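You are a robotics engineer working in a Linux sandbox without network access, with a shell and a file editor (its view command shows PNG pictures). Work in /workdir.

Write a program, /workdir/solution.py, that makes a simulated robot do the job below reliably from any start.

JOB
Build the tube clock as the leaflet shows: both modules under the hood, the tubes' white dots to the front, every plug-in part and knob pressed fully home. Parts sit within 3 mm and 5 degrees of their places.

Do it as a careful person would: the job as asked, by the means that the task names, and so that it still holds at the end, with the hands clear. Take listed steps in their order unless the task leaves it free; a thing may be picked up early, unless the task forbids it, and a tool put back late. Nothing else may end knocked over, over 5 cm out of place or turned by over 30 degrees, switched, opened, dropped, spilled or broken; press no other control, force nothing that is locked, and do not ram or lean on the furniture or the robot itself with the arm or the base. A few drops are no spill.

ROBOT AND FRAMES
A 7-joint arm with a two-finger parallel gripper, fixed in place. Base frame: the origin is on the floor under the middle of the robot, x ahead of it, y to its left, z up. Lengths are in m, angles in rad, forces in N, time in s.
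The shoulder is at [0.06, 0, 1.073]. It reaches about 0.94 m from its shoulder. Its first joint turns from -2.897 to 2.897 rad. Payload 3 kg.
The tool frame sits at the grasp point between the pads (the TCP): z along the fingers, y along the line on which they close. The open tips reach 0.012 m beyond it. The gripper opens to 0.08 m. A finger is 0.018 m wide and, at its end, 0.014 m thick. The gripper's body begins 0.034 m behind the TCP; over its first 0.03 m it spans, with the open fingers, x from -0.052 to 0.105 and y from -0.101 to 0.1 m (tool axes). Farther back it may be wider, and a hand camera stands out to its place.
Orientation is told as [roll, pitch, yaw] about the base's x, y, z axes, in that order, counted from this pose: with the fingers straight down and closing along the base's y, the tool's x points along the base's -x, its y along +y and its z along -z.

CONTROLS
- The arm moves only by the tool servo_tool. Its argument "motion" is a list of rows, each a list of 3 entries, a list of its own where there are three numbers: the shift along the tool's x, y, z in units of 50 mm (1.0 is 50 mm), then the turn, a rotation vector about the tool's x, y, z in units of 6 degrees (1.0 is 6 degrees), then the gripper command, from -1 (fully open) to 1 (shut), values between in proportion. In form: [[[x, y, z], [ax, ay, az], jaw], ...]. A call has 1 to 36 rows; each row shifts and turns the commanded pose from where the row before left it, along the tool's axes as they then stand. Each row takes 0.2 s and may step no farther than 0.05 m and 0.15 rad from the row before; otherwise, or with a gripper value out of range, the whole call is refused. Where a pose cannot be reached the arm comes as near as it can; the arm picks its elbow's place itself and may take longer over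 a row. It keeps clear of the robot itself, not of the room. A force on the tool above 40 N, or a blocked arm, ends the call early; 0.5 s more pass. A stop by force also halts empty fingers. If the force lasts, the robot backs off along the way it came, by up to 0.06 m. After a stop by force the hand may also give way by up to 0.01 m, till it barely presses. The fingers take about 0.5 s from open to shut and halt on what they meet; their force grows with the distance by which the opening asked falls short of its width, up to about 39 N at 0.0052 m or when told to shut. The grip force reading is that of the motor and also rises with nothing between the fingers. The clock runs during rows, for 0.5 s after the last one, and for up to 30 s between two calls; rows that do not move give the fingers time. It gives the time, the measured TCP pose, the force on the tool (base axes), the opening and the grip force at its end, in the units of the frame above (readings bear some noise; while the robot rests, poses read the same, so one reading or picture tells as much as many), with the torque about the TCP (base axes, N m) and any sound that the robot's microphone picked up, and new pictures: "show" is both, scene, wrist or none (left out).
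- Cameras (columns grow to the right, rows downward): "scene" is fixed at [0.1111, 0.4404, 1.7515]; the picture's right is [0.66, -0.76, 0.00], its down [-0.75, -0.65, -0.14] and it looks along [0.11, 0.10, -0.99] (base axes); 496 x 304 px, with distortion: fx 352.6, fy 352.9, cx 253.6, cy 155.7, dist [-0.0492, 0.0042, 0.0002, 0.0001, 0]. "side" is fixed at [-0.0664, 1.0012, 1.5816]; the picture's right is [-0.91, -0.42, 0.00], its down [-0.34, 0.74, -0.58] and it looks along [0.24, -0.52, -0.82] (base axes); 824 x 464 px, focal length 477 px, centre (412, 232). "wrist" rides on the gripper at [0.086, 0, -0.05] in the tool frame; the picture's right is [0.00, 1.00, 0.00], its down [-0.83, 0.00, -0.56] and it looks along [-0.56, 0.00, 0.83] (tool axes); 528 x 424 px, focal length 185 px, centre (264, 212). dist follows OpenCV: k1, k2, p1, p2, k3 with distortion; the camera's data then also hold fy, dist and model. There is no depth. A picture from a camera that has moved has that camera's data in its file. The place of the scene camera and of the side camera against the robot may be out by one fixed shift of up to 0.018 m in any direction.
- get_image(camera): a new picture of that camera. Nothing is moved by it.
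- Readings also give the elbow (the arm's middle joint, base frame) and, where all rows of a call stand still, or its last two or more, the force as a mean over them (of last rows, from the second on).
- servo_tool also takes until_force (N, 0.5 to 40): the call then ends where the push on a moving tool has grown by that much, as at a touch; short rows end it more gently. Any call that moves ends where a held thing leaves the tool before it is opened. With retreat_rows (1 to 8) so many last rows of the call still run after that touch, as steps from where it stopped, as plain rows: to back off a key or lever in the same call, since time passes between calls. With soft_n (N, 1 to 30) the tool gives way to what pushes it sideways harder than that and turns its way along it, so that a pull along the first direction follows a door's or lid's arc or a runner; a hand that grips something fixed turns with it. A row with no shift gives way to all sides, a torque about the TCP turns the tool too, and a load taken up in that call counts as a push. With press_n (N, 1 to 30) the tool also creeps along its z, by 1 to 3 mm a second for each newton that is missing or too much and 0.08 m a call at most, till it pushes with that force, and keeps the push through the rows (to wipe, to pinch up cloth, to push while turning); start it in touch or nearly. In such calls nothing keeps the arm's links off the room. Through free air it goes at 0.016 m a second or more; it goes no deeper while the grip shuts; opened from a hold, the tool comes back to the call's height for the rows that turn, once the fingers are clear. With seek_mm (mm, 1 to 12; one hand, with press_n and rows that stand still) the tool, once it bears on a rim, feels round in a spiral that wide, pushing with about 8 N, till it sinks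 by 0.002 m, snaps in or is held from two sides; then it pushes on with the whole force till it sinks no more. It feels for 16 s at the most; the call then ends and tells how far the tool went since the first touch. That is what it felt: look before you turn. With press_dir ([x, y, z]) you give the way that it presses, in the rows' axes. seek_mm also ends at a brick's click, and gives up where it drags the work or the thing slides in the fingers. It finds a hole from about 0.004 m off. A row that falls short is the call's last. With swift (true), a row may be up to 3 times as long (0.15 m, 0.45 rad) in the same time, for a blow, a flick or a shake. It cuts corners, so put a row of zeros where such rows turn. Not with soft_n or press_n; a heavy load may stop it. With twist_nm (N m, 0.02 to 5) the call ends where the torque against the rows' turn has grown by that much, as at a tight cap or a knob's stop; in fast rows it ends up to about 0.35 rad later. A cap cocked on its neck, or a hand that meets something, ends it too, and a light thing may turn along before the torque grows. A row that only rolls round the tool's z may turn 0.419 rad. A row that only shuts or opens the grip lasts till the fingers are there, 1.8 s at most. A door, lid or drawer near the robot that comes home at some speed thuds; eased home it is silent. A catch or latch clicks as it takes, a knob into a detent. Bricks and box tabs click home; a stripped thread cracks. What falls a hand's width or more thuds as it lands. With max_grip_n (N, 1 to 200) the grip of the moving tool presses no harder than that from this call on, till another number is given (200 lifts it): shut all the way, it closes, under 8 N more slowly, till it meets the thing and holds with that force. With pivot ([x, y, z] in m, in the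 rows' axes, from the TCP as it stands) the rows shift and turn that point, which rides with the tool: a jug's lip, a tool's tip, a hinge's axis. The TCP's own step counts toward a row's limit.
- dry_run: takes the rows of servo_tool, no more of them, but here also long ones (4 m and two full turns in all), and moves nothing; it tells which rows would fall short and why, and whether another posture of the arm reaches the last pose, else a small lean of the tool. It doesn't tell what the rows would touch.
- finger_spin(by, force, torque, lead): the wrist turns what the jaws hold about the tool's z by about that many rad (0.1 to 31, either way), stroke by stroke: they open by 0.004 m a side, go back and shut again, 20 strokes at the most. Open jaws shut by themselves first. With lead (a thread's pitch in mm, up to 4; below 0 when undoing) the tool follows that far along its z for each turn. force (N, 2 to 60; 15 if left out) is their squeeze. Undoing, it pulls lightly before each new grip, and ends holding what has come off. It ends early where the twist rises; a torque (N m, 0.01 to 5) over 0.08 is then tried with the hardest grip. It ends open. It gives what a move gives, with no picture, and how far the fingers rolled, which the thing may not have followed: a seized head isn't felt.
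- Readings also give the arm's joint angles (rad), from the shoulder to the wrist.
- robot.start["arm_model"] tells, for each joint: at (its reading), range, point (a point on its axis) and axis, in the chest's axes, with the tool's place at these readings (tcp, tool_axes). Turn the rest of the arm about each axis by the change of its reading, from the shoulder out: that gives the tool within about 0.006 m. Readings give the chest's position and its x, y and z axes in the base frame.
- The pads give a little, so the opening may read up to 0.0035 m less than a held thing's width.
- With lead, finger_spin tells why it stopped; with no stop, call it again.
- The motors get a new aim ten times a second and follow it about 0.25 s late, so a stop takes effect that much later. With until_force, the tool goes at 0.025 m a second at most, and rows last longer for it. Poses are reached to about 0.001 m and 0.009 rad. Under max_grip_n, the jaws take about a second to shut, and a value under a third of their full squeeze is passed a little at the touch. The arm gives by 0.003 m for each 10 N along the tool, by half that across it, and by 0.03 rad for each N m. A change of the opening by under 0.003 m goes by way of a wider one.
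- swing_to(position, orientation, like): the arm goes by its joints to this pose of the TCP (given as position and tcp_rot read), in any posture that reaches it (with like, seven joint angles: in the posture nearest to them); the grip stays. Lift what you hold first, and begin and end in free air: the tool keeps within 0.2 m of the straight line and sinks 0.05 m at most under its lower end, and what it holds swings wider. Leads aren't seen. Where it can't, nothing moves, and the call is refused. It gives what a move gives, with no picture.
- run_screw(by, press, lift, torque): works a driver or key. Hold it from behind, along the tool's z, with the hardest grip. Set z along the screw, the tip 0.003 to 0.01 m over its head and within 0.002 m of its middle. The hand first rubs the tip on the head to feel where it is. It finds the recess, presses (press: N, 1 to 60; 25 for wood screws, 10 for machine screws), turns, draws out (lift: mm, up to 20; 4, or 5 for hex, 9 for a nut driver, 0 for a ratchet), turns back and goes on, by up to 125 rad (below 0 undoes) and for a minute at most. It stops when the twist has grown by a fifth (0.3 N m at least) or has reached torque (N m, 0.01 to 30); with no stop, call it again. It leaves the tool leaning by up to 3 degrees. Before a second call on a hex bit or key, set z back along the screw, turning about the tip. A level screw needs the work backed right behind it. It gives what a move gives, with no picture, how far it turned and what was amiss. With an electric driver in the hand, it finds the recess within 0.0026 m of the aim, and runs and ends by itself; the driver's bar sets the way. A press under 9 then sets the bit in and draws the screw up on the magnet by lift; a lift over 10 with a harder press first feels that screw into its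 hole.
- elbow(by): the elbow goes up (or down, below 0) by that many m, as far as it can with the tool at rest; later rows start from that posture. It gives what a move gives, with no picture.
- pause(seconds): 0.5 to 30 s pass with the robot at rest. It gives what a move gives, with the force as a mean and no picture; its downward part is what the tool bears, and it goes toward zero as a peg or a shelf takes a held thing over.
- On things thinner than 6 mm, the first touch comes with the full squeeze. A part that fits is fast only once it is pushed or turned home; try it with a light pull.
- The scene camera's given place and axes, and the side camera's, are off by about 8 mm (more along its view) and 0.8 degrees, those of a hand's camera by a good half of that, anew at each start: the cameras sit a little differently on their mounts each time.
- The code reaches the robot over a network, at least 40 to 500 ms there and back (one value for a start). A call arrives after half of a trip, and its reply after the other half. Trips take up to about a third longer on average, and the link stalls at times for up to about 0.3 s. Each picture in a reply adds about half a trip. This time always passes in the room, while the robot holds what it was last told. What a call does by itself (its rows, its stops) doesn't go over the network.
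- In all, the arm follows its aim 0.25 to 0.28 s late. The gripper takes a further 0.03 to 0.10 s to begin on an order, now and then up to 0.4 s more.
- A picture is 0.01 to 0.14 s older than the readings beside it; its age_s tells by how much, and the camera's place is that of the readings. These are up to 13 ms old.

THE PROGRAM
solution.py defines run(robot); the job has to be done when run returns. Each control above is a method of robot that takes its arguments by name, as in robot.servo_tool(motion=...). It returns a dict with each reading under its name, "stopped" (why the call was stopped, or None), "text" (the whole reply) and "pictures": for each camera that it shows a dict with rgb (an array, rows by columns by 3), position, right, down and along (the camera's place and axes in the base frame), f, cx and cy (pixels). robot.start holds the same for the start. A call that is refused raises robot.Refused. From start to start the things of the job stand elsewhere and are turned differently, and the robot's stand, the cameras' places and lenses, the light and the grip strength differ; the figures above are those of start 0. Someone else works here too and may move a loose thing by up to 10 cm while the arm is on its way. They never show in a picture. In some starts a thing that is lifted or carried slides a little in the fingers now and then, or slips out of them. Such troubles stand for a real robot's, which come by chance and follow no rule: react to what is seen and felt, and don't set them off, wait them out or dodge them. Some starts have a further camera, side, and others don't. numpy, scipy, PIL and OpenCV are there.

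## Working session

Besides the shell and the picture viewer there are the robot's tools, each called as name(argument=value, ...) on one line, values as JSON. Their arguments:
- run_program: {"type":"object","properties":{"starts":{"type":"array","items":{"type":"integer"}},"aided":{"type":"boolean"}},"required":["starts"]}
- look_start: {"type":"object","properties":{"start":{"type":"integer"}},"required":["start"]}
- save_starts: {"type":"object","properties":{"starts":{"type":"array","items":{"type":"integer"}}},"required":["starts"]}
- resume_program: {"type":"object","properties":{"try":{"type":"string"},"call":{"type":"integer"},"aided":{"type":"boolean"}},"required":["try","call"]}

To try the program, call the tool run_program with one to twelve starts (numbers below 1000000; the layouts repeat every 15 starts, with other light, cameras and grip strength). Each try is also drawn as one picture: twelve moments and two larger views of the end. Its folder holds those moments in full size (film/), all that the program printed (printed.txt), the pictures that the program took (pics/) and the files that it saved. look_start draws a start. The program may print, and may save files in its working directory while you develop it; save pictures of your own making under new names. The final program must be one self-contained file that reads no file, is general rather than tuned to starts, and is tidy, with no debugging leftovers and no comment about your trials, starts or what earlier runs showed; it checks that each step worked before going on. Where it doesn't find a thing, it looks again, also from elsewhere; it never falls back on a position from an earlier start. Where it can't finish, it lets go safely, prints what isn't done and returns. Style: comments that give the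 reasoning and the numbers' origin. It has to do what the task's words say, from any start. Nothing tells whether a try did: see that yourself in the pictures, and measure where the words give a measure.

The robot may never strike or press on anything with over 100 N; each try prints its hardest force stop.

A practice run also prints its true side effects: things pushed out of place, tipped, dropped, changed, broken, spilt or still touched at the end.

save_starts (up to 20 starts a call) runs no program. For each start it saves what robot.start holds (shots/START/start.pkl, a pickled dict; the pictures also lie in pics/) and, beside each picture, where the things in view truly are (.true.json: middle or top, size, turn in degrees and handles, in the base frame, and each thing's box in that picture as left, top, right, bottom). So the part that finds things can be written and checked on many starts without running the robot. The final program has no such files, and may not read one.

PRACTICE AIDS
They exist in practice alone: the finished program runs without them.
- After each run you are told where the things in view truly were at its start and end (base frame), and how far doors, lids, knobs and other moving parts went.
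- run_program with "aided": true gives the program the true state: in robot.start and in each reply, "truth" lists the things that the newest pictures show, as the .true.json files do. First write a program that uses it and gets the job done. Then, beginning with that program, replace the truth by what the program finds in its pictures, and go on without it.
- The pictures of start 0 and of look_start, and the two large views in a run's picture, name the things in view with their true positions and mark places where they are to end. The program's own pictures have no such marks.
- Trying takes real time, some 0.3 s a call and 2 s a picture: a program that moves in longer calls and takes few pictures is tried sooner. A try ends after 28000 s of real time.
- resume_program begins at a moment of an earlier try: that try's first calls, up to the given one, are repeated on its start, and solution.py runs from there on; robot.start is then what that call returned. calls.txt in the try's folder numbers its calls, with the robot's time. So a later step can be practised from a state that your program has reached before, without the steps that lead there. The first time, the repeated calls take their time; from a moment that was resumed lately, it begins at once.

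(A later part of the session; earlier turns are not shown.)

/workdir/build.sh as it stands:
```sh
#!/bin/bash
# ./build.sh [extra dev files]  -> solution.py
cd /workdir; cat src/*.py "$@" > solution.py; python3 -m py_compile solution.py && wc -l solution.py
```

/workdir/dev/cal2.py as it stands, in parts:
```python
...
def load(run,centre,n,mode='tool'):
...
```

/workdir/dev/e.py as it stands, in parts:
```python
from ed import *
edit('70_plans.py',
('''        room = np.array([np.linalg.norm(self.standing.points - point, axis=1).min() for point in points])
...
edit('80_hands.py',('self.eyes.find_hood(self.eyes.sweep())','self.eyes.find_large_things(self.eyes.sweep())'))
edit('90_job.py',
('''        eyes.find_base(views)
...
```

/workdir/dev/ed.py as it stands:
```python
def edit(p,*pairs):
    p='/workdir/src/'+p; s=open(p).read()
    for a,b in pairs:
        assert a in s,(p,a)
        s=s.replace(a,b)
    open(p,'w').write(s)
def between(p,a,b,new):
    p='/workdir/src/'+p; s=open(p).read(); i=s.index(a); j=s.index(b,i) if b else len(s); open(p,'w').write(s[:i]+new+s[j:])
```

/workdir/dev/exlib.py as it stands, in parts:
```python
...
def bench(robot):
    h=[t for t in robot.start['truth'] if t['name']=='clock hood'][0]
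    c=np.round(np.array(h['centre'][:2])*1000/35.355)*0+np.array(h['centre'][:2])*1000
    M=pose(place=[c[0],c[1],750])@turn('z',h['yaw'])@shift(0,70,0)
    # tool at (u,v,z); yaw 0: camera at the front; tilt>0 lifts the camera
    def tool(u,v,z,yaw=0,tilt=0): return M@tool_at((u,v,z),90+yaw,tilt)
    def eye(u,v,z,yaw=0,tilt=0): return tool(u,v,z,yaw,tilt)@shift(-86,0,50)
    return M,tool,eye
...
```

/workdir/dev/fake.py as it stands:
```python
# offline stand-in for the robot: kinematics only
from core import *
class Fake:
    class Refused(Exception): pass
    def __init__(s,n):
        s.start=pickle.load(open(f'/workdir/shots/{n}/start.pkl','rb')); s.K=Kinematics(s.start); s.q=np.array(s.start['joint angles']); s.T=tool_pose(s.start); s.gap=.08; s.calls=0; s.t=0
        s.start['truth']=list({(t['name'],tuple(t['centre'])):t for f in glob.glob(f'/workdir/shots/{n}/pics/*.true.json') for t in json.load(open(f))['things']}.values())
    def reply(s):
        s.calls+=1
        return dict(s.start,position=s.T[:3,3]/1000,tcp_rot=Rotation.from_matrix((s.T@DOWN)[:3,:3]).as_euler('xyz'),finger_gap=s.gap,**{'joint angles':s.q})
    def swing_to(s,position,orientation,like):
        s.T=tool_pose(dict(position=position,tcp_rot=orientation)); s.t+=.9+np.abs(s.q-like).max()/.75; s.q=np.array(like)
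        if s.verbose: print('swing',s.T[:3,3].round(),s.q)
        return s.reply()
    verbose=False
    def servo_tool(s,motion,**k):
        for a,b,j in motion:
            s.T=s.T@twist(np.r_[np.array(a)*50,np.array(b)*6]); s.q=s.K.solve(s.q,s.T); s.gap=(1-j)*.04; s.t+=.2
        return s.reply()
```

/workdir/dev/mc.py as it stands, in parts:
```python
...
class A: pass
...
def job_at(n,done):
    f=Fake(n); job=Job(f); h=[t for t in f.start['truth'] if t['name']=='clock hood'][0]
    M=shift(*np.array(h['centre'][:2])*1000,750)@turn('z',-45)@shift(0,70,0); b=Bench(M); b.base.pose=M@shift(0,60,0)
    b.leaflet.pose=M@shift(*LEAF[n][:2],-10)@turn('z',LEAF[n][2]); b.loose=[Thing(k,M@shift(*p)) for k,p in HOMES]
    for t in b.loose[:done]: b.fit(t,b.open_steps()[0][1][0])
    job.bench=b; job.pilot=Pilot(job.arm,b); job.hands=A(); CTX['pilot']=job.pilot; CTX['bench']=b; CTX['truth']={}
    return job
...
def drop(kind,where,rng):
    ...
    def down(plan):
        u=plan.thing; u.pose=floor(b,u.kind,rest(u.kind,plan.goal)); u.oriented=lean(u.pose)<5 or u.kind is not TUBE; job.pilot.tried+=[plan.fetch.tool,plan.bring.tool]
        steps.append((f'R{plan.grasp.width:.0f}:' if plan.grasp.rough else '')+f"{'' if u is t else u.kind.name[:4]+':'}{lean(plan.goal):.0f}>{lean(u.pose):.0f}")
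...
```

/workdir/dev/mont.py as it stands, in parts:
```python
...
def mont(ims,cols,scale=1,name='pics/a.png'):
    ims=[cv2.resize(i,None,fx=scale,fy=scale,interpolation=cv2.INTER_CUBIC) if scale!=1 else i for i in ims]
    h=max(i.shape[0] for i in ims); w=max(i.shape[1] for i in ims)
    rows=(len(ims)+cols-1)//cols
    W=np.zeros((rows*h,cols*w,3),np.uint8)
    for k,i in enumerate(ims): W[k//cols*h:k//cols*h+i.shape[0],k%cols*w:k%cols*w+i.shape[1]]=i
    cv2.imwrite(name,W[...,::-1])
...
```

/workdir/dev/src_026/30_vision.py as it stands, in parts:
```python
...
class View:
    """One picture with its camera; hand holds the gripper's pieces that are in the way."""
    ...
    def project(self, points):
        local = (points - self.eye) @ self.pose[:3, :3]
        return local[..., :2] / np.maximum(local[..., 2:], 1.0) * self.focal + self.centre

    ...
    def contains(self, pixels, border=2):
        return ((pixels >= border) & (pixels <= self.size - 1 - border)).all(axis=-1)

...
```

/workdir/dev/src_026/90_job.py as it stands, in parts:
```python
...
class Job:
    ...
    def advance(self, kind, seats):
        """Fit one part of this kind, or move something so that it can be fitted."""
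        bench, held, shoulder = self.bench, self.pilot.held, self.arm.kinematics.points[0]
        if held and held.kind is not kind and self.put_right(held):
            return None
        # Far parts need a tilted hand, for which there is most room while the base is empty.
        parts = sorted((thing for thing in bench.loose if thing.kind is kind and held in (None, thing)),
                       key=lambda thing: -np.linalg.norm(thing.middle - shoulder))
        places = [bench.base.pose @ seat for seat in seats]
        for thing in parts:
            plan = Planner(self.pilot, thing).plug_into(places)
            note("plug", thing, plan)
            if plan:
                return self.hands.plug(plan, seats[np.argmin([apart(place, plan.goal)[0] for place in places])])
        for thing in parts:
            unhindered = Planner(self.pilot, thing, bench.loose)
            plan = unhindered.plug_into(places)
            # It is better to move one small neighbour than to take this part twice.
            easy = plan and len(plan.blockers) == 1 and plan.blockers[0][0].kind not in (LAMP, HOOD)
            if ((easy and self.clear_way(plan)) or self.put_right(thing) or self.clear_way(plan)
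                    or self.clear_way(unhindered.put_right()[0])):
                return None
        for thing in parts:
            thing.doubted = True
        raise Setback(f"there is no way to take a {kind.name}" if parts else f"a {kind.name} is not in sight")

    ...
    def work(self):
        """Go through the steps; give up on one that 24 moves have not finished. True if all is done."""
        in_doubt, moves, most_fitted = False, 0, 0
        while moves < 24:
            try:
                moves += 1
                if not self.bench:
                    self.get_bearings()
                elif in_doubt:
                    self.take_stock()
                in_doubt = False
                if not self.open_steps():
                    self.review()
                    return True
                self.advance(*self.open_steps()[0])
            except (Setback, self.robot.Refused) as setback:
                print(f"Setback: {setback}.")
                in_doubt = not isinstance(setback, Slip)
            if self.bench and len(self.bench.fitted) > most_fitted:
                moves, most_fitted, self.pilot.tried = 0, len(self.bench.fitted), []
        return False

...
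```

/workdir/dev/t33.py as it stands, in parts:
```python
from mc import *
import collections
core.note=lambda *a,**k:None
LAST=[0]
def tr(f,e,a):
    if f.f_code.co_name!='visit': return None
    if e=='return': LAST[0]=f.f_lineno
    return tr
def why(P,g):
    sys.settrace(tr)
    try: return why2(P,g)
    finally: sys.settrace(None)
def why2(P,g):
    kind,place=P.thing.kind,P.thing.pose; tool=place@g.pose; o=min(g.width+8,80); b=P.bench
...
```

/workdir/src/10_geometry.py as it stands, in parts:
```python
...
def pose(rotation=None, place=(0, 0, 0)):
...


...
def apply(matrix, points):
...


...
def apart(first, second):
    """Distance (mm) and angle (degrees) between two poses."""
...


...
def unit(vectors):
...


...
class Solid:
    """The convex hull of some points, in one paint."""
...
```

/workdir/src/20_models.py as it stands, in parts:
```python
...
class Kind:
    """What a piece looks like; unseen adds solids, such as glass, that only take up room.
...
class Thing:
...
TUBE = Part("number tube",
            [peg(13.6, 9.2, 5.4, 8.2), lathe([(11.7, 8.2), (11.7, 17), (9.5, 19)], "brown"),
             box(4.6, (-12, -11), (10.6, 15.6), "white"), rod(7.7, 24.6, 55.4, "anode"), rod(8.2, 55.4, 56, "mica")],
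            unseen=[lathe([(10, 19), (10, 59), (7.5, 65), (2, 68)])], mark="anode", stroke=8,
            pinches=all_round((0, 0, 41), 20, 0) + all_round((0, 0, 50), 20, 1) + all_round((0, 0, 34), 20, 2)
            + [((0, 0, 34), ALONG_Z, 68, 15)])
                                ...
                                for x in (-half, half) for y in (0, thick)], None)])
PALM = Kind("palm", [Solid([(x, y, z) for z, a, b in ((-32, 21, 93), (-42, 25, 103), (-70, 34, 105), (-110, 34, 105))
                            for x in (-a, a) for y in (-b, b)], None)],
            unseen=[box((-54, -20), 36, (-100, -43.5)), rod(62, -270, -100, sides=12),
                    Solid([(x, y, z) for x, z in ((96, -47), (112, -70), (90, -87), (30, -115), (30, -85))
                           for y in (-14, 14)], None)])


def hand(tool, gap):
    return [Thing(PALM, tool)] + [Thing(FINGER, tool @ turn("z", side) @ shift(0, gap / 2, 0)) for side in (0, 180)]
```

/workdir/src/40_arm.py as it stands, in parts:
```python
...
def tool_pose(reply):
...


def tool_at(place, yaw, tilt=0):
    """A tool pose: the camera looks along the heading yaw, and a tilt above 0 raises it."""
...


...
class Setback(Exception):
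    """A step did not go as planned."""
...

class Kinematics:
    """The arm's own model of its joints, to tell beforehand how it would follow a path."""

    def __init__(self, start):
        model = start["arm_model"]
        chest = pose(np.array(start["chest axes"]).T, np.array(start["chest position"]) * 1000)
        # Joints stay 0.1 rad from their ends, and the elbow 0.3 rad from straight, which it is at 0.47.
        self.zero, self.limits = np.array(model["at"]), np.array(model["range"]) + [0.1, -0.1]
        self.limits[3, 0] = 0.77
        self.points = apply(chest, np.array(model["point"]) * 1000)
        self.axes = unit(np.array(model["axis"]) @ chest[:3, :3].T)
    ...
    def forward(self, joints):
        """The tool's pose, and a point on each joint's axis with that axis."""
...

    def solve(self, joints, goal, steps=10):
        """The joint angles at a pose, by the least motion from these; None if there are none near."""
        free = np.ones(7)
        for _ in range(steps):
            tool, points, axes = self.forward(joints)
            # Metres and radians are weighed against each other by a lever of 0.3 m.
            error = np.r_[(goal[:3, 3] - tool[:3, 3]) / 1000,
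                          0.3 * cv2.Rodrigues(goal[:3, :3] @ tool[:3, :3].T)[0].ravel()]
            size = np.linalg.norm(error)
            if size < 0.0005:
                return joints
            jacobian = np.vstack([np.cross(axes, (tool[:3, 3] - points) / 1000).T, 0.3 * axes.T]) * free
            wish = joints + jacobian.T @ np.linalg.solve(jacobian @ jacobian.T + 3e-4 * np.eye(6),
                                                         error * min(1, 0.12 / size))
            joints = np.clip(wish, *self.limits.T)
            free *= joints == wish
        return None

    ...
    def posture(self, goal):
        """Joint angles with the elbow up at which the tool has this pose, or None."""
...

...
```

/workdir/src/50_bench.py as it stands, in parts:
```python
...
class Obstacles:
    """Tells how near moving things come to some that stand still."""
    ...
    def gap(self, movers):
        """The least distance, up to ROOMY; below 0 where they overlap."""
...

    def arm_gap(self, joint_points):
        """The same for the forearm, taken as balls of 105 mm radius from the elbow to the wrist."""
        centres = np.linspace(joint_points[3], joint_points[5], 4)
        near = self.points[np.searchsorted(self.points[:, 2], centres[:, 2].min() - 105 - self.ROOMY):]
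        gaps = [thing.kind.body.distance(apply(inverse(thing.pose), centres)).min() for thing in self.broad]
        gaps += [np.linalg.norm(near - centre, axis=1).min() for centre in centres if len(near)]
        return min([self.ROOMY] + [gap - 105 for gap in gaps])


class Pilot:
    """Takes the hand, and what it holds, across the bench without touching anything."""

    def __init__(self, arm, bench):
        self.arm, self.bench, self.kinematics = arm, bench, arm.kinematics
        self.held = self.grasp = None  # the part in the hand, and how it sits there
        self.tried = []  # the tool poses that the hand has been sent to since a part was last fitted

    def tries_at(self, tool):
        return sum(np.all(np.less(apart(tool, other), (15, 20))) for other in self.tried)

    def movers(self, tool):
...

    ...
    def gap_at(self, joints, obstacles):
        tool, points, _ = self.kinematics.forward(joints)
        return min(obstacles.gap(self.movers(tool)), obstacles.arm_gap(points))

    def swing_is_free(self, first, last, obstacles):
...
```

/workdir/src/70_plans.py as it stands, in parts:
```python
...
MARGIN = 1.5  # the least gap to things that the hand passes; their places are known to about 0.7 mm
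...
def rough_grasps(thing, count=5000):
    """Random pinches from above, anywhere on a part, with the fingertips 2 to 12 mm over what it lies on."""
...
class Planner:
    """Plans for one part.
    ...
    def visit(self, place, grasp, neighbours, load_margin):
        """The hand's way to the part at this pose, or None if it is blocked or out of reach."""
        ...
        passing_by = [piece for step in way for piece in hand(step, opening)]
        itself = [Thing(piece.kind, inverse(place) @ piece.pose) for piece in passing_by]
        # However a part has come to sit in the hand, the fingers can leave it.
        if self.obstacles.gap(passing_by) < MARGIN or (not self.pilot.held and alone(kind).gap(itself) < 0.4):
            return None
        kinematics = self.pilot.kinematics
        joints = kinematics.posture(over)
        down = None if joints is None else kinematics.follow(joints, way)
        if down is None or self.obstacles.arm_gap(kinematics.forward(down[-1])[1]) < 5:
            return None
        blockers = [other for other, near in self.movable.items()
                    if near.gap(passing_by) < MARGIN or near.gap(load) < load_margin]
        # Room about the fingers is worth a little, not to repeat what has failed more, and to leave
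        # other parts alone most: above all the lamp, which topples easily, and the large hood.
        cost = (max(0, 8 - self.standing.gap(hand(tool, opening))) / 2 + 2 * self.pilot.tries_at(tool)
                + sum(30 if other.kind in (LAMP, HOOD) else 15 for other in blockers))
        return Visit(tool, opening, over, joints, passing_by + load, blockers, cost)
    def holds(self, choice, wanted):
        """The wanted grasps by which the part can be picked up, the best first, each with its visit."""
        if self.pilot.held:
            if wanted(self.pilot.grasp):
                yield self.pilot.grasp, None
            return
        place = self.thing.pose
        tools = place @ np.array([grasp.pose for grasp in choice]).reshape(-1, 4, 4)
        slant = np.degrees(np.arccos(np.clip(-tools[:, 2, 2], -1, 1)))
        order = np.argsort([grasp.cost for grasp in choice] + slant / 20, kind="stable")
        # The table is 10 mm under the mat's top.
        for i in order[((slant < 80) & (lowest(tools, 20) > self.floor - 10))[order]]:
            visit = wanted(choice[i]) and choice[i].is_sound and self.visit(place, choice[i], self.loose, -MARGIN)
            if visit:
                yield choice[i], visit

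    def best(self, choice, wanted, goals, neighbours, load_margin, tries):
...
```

```bash
cd /workdir/dev; cat > t34.py <<'EOF'
from mc import *
job=job_at(0,0); K=job.arm.kinematics; print(K.limits.T, K.points)
for tilt in (0,15,30,40,48):
  for dy in (0,25,-25):
    out=[]
    for z in (750,850):
        best=None
        for r in range(600,1000,5):
            T=tool_at((60+r*np.cos(1.0),r*np.sin(1.0),z),57+180+dy,tilt); j=K.posture(T)
            if j is not None: best=(r,j)
        out.append(best)
    print(tilt,dy,*out)
EOF
python3 t34.py; OMP_NUM_THREADS=1 python3 t33.py number strip 6 17
```

```text
[[-2.76 -1.63 -2.76  0.77 -2.76 -0.48 -3.55]
 [ 2.76  1.63  2.76  2.94  2.76  3.02  1.98]] [[  60.1   -0.2 1073. ]
 [  60.1   -0.2 1073. ]
 [ -31.2  -55.2 1370.5]
 [ -42.7   25.7 1381.9]
 [ -53.   409.7 1300. ]
 [ -53.   409.7 1300. ]
 [ -49.   497.6 1193. ]]
0 0 (790, array([ 1.  ,  1.31,  0.  ,  0.77, -0.  ,  1.06, -3.14])) (795, array([ 1.  ,  1.14,  0.  ,  0.84, -0.  ,  1.17, -3.14]))
0 25 (790, array([ 0.97,  1.31,  0.07,  0.77, -0.08,  1.06, -3.55])) (795, array([ 0.96,  1.14,  0.08,  0.84, -0.08,  1.17, -3.55]))
0 -25 (790, array([ 1.  ,  1.31,  0.  ,  0.77, -0.  ,  1.06, -2.7 ])) (795, array([ 1.  ,  1.14,  0.  ,  0.84, -0.  ,  1.17, -2.7 ]))
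15 0 (835, array([ 1.  ,  1.36, -0.  ,  0.77, -0.  ,  0.75, -3.13])) (845, array([ 1.  ,  1.18, -0.  ,  0.83, -0.  ,  0.87, -3.14]))
15 25 (830, array([ 0.83,  1.37,  0.33,  0.77, -0.26,  0.79, -3.55])) (840, array([ 0.83,  1.2 ,  0.31,  0.83, -0.21,  0.9 , -3.55]))
15 -25 (830, array([ 1.04,  1.35, -0.06,  0.78, -0.09,  0.79, -2.61])) (840, array([ 1.04,  1.18, -0.05,  0.83, -0.1 ,  0.9 , -2.62]))
30 0 (865, array([ 1.  ,  1.41, -0.  ,  0.78, -0.  ,  0.42, -3.13])) (885, array([ 1.  ,  1.27, -0.  ,  0.78, -0.  ,  0.57, -3.13]))
30 25 (855, array([ 0.68,  1.47,  0.62,  0.82, -0.51,  0.52, -3.55])) (875, array([ 0.69,  1.32,  0.61,  0.81, -0.44,  0.66, -3.55]))
30 -25 (855, array([ 1.11,  1.37, -0.18,  0.83, -0.19,  0.49, -2.44])) (875, array([ 1.09,  1.24, -0.14,  0.81, -0.2 ,  0.64, -2.49]))
40 0 (875, array([ 1.  ,  1.45, -0.01,  0.8 , -0.  ,  0.19, -3.13])) (900, array([ 1.  ,  1.31, -0.  ,  0.8 , -0.  ,  0.34, -3.13]))
40 25 (845, array([ 0.56,  1.45,  0.68,  1.04, -0.58,  0.24, -3.55])) (865, array([ 0.56,  1.27,  0.68,  1.09, -0.48,  0.35, -3.55]))
40 -25 (870, array([ 1.16,  1.46, -0.32,  0.78, -0.24,  0.35, -2.28])) (890, array([ 1.14,  1.28, -0.25,  0.82, -0.28,  0.46, -2.35]))
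48 0 (875, array([ 1.  ,  1.48, -0.01,  0.83, -0.  , -0.  , -3.13])) (905, array([ 1.  ,  1.33, -0.01,  0.82, -0.  ,  0.15, -3.13]))
48 25 (815, array([ 0.45,  1.41,  0.69,  1.28, -0.62, -0.02, -3.55])) (820, array([ 0.42,  1.17,  0.7 ,  1.45, -0.49,  0.03, -3.55]))
48 -25 (875, array([ 1.23,  1.51, -0.51,  0.78, -0.26,  0.23, -2.09])) (900, array([ 1.18,  1.34, -0.38,  0.8 , -0.33,  0.34, -2.2 ]))
6 FAIL L6 <number (-85.1 208.4 2.3) t92.3 y123.0> r822 d37 a52 fit STUCK 22s
    [('hit leaf', 2243), ('reach', 738), ('other164', 308), ('hit hood', 36), ('hit numb', 34), ('other159', 21), ('hit colo', 8), ('hit base', 8), ('hit mat-', 8)]
17 FAIL L11 <number (-34.1 186.2 2.4) t92.4 y167.5> r848 d32 a73 STUCK 19s
    [('hit leaf', 2374), ('reach', 522), ('other164', 165), ('hit hood', 135), ('hit base', 38), ('hit numb', 35), ('hit mat-', 24), ('hit colo', 14), ('other159', 6)]
```

```bash
cd /workdir/dev; cat > t35.py <<'EOF'
from mc import *
import collections
core.note=lambda *a,**k:None
C=collections.Counter(); ex={}
def tr(f,e,a):
    if f.f_code.co_name!='visit': return None
    if e=='return' and 'down' in f.f_locals and a is None:
        l=f.f_locals; k='over' if l['joints'] is None else 'follow' if l['down'] is None else 'arm'
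        C[k]+=1; ex[k]=(l['height'],l['joints'],l['down'] and l['down'][-1],l['self'].pilot.kinematics.posture(l['tool']),l['tool'])
    return tr
job,t,n=drop(TUBE,'strip',np.random.default_rng(int(sys.argv[1]))); P=Planner(job.pilot,t); K=job.arm.kinematics
G=[g for g in rough_grasps(t,2000) if K.posture(t.pose@g.pose) is not None]
sys.settrace(tr)
for g in G: P.visit(t.pose,g,P.loose,-MARGIN)
sys.settrace(None); print(C)
for k,v in ex.items(): print(k,*v[:4])
if 'arm' in ex:
    pts=K.forward(ex['arm'][2])[1]; print(pts)
    for u in job.bench.things: print(u.kind.name,Obstacles([u]).arm_gap(pts))
EOF
OMP_NUM_THREADS=1 python3 t35.py 6
```

```text
Counter({'arm': 126, 'follow': 1})
arm 110 [ 1.19  1.02 -0.01  1.07 -0.02  0.8  -3.06] [ 1.19  1.25 -0.01  0.94 -0.02  0.7  -3.06] [ 1.19  1.25 -0.01  0.94 -0.01  0.7  -3.06]
follow 110 [ 0.67  1.05  0.62  1.44 -0.38  0.22 -3.55] None [ 0.71  1.3   0.6   1.27 -0.49  0.15 -3.55]
[[  60.2     0.1  1073.1 ]
 [  60.2     0.1  1073.1 ]
 [ 171.03  278.37 1173.81]
 [ 181.37  302.56 1095.67]
 [ 316.94  637.11  940.75]
 [ 316.94  637.11  940.75]
 [ 359.29  740.9   859.31]]
table 20.0
mat 20.0
holders 20.0
leaflet 20.0
base 20.0
blue module 20.0
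purple module 20.0
hood 20.0
colon lamp -8.283217228157866
number tube 2.307310145364724
number tube 9.947027470025787
number tube 20.0
number tube 20.0
knob 20.0
knob 20.0
```

```bash
cd /workdir/dev; python3 - <<'EOF'
from mc import *
job=job_at(0,0); K=job.arm.kinematics; print(K.axes, unit(K.points[5]-K.points[3]))
EOF
cat > /tmp/e4.py <<'EOF'
import sys; sys.path.insert(0,'/workdir/dev')
from ed import *
between('50_bench.py',"\n    def arm_gap(","\n\nclass Pilot:","")
edit('50_bench.py',("""        tool, points, _ = self.kinematics.forward(joints)
        return min(obstacles.gap(self.movers(tool)), obstacles.arm_gap(points))
""","""        return obstacles.gap(self.movers(self.kinematics.forward(joints)[0]) + [self.kinematics.forearm(joints)])
"""))
edit('70_plans.py',("self.obstacles.arm_gap(kinematics.forward(down[-1])[1]) < 5","self.obstacles.gap([kinematics.forearm(down[-1])]) < 5"))
edit('40_arm.py',("""    def solve(self, joints""",'''    def forearm(self, joints):
        _, points, axes = self.forward(joints)
        return Thing(FOREARM, pose(np.c_[np.cross(axes[5], axes[4]), axes[5], axes[4]], points[5]))

    def solve(self, joints'''))
edit('20_models.py',("""                           for y in (-14, 14)], None)])
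""","""                           for y in (-14, 14)], None)])
# The forearm counts from the wrist; z is the fifth joint's axis, y the sixth's, along which its housing bulges.
FOREARM = Kind("forearm", [Solid([(r * np.cos(a), y, z + r * np.sin(a)) for a in np.radians(range(0, 360, 45))
                                  for r, y in ((45, -135), (66, -70), (66, 70), (45, 135)) for z in (0, -330)], None)])
"""))
EOF
python3 /tmp/e4.py; cat > t36.py <<'EOF'
from core import *
ims=[]
for d in sorted(glob.glob('/workdir/shots/*')):
    s=pickle.load(open(d+'/start.pkl','rb')); T=tool_pose(s); K=Kinematics(s); F=K.forearm(np.array(s['joint angles']))
    for cam in ('side',):
        if cam not in s['pictures']: continue
        v=View(s['pictures'][cam]); c=F.pose[:3,3]-[0,0,50]; px=v.project(c)
        if v.contains(px,70):
            r=130;sc=1.4
            A=np.array([[sc,0,-(px[0]-r)*sc],[0,sc,-(px[1]-r)*sc]])
            im=cv2.warpAffine(v.rgb.astype('u1'),A,(int(2*r*sc),)*2,flags=cv2.INTER_CUBIC)
            for th in (F,Thing(PALM,T)):
              for so in th.kind.body.solids:
                p=(np.c_[v.project(apply(th.pose,so.points)),np.ones(len(so.points))]@A.T).astype('i4')
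                cv2.polylines(im,[cv2.convexHull(p)],True,(255,0,0),1)
            ims.append(im)
mont(ims[:12],4,1,'/workdir/pics/a.png')
EOF
python3 t36.py
```

```text
[[ 0.    0.    1.  ]
 [-0.52  0.86  0.  ]
 [-0.29 -0.17  0.94]
 [-0.95 -0.09 -0.31]
 [ 0.04  0.92 -0.4 ]
 [-1.    0.05  0.  ]
 [-0.    0.   -1.  ]] [-0.03  0.98 -0.21]
```

View /workdir/pics/a.png

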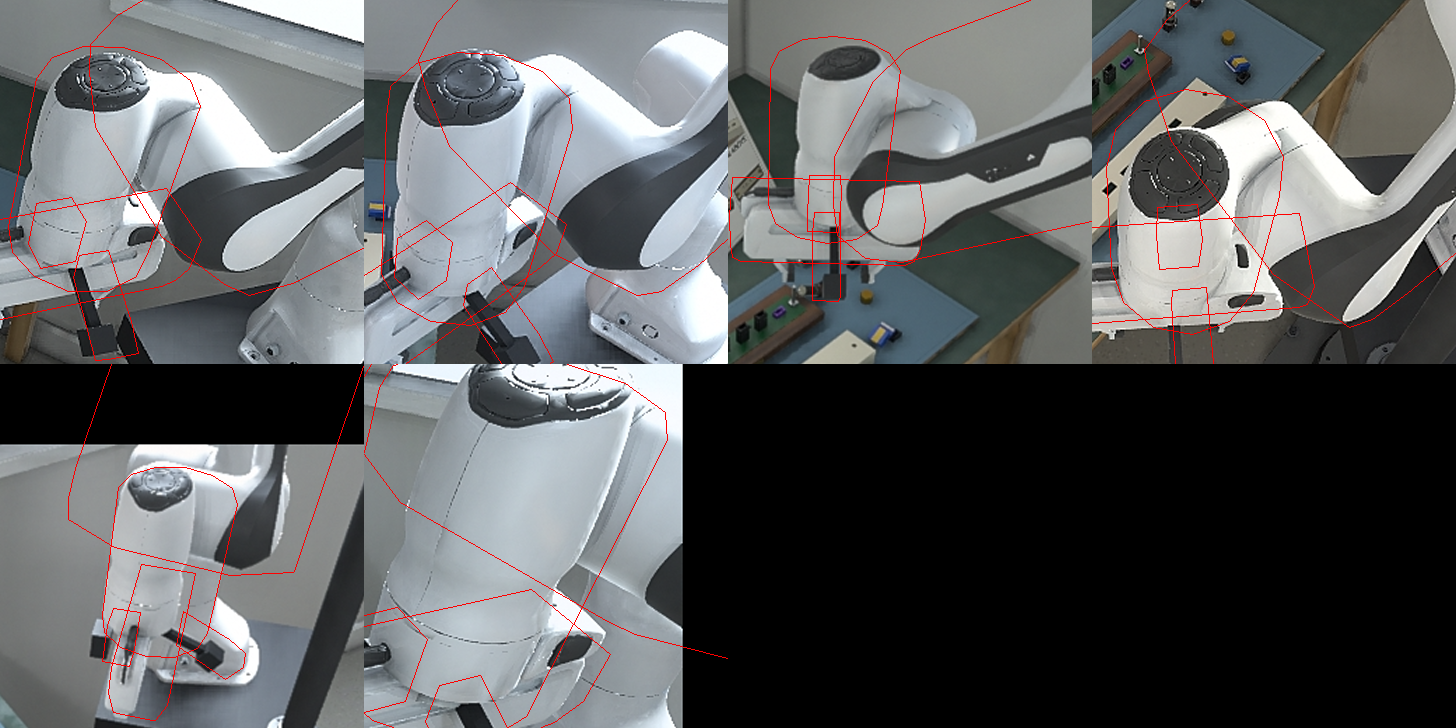

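```bash
cd /workdir/dev; sed -i 's/(-110, 34, 105))/(-160, 34, 105))/' ../src/20_models.py; export OMP_NUM_THREADS=1; (timeout 560 python3 mc.py colon,knob strip 0 30 > /tmp/b.txt 2>&1 &) ; timeout 560 python3 mc.py number strip 0 40 > /tmp/a.txt; grep -c ' ok' /tmp/a.txt /tmp/b.txt; grep -hv ' ok' /tmp/a.txt /tmp/b.txt
```

```text
/tmp/a.txt:36
/tmp/b.txt:54
15 FAIL L13 <number (-260.9 228.6 2.3) t92.3 y142.7> r903 d-6 a55 fit STUCK 39s
20 FAIL L13 <number (-186.4 262.8 2.3) t92.3 y103.9> r892 d-6 a-155 fit fit STUCK 30s
32 FAIL L13 <number (-279.9 227.5 2.3) t92.3 y-72.9> r894 d8 a28 fit fit fit STUCK 46s
33 FAIL L13 <number (-240 288.3 2.4) t92.3 y2.1> r903 d-6 a-83 fit fit STUCK 37s
17 FAIL L11 <knob (-30.4 240.4 5.7) t179.9 y139.2> r868 d11 a14 STUCK 10s
20 FAIL L13 <knob (-201.9 257.8 -0.2) t90.0 y-173.5> r884 d-6 a-78 fit STUCK 20s
6 FAIL L6 <colon (-226.5 281.6 -2.2) t91.4 y100.3> r934 d14 a22 STUCK 6s
13 FAIL L13 <colon (-204 227 -2.2) t91.4 y-151.9> r893 d-6 a125 STUCK 18s
18 FAIL L13 <colon (-264.4 276.5 -2.2) t91.4 y-166.1> r905 d-6 a-44 STUCK 24s
20 FAIL L13 <colon (-191.2 261.2 -2.2) t91.5 y105.7> r892 d-6 a-155 STUCK 18s
```

```bash
cd /workdir/dev; cat > /tmp/e5.py <<'EOF'
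import sys; sys.path.insert(0,'/workdir/dev')
from ed import *
edit('50_bench.py',("""        return sum(np.all(np.less(apart(tool, other), (15, 20))) for other in self.tried)
""",'''        """How often the hand has been sent to within 15 mm and 20 degrees of a pose."""
        near = [other for other in self.tried if np.linalg.norm((other - tool)[:3, 3]) < 15]
        return sum(apart(tool, other)[1] < 20 for other in near)
'''))
edit('70_plans.py',("""            visit = wanted(choice[i]) and choice[i].is_sound and self.visit(place, choice[i], self.loose, -MARGIN)
            if visit:
                yield choice[i], visit
""","""            grasp = choice[i]
            # A pick that has come to nothing three times is not tried again.
            if wanted(grasp) and grasp.is_sound and self.pilot.tries_at(tools[i]) < 3:
                visit = self.visit(place, grasp, self.loose, -MARGIN)
                if visit:
                    yield grasp, visit
"""))
edit('40_arm.py',('''

class Kinematics:''','''

class Impasse(Setback):
    """The next part cannot be found or cannot be taken."""


class Kinematics:'''))
edit('90_job.py',("""        raise Setback(f"there is no way to take""","""        raise Impasse(f"there is no way to take"""),
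("""                in_doubt = not isinstance(setback, Slip)
""","""                in_doubt = not isinstance(setback, Slip)
                if isinstance(setback, Impasse):
                    moves += 2  # only a fresh look can help, and eight of those are enough
"""))
EOF
python3 /tmp/e5.py; export OMP_NUM_THREADS=1; (timeout 400 python3 mc.py blue,purple,knob near 0 20 > /tmp/b.txt 2>&1 &) ; timeout 400 python3 mc.py number,colon near 0 40 > /tmp/a.txt; sleep 20; grep -c ' ok' /tmp/a.txt /tmp/b.txt; grep -hv ' ok' /tmp/a.txt /tmp/b.txt; pgrep -f mc.py
```

```text
/tmp/a.txt:80
/tmp/b.txt:60
```

```bash
cd /workdir; ./build.sh dev/note.py
```

```text
2231 solution.py
```

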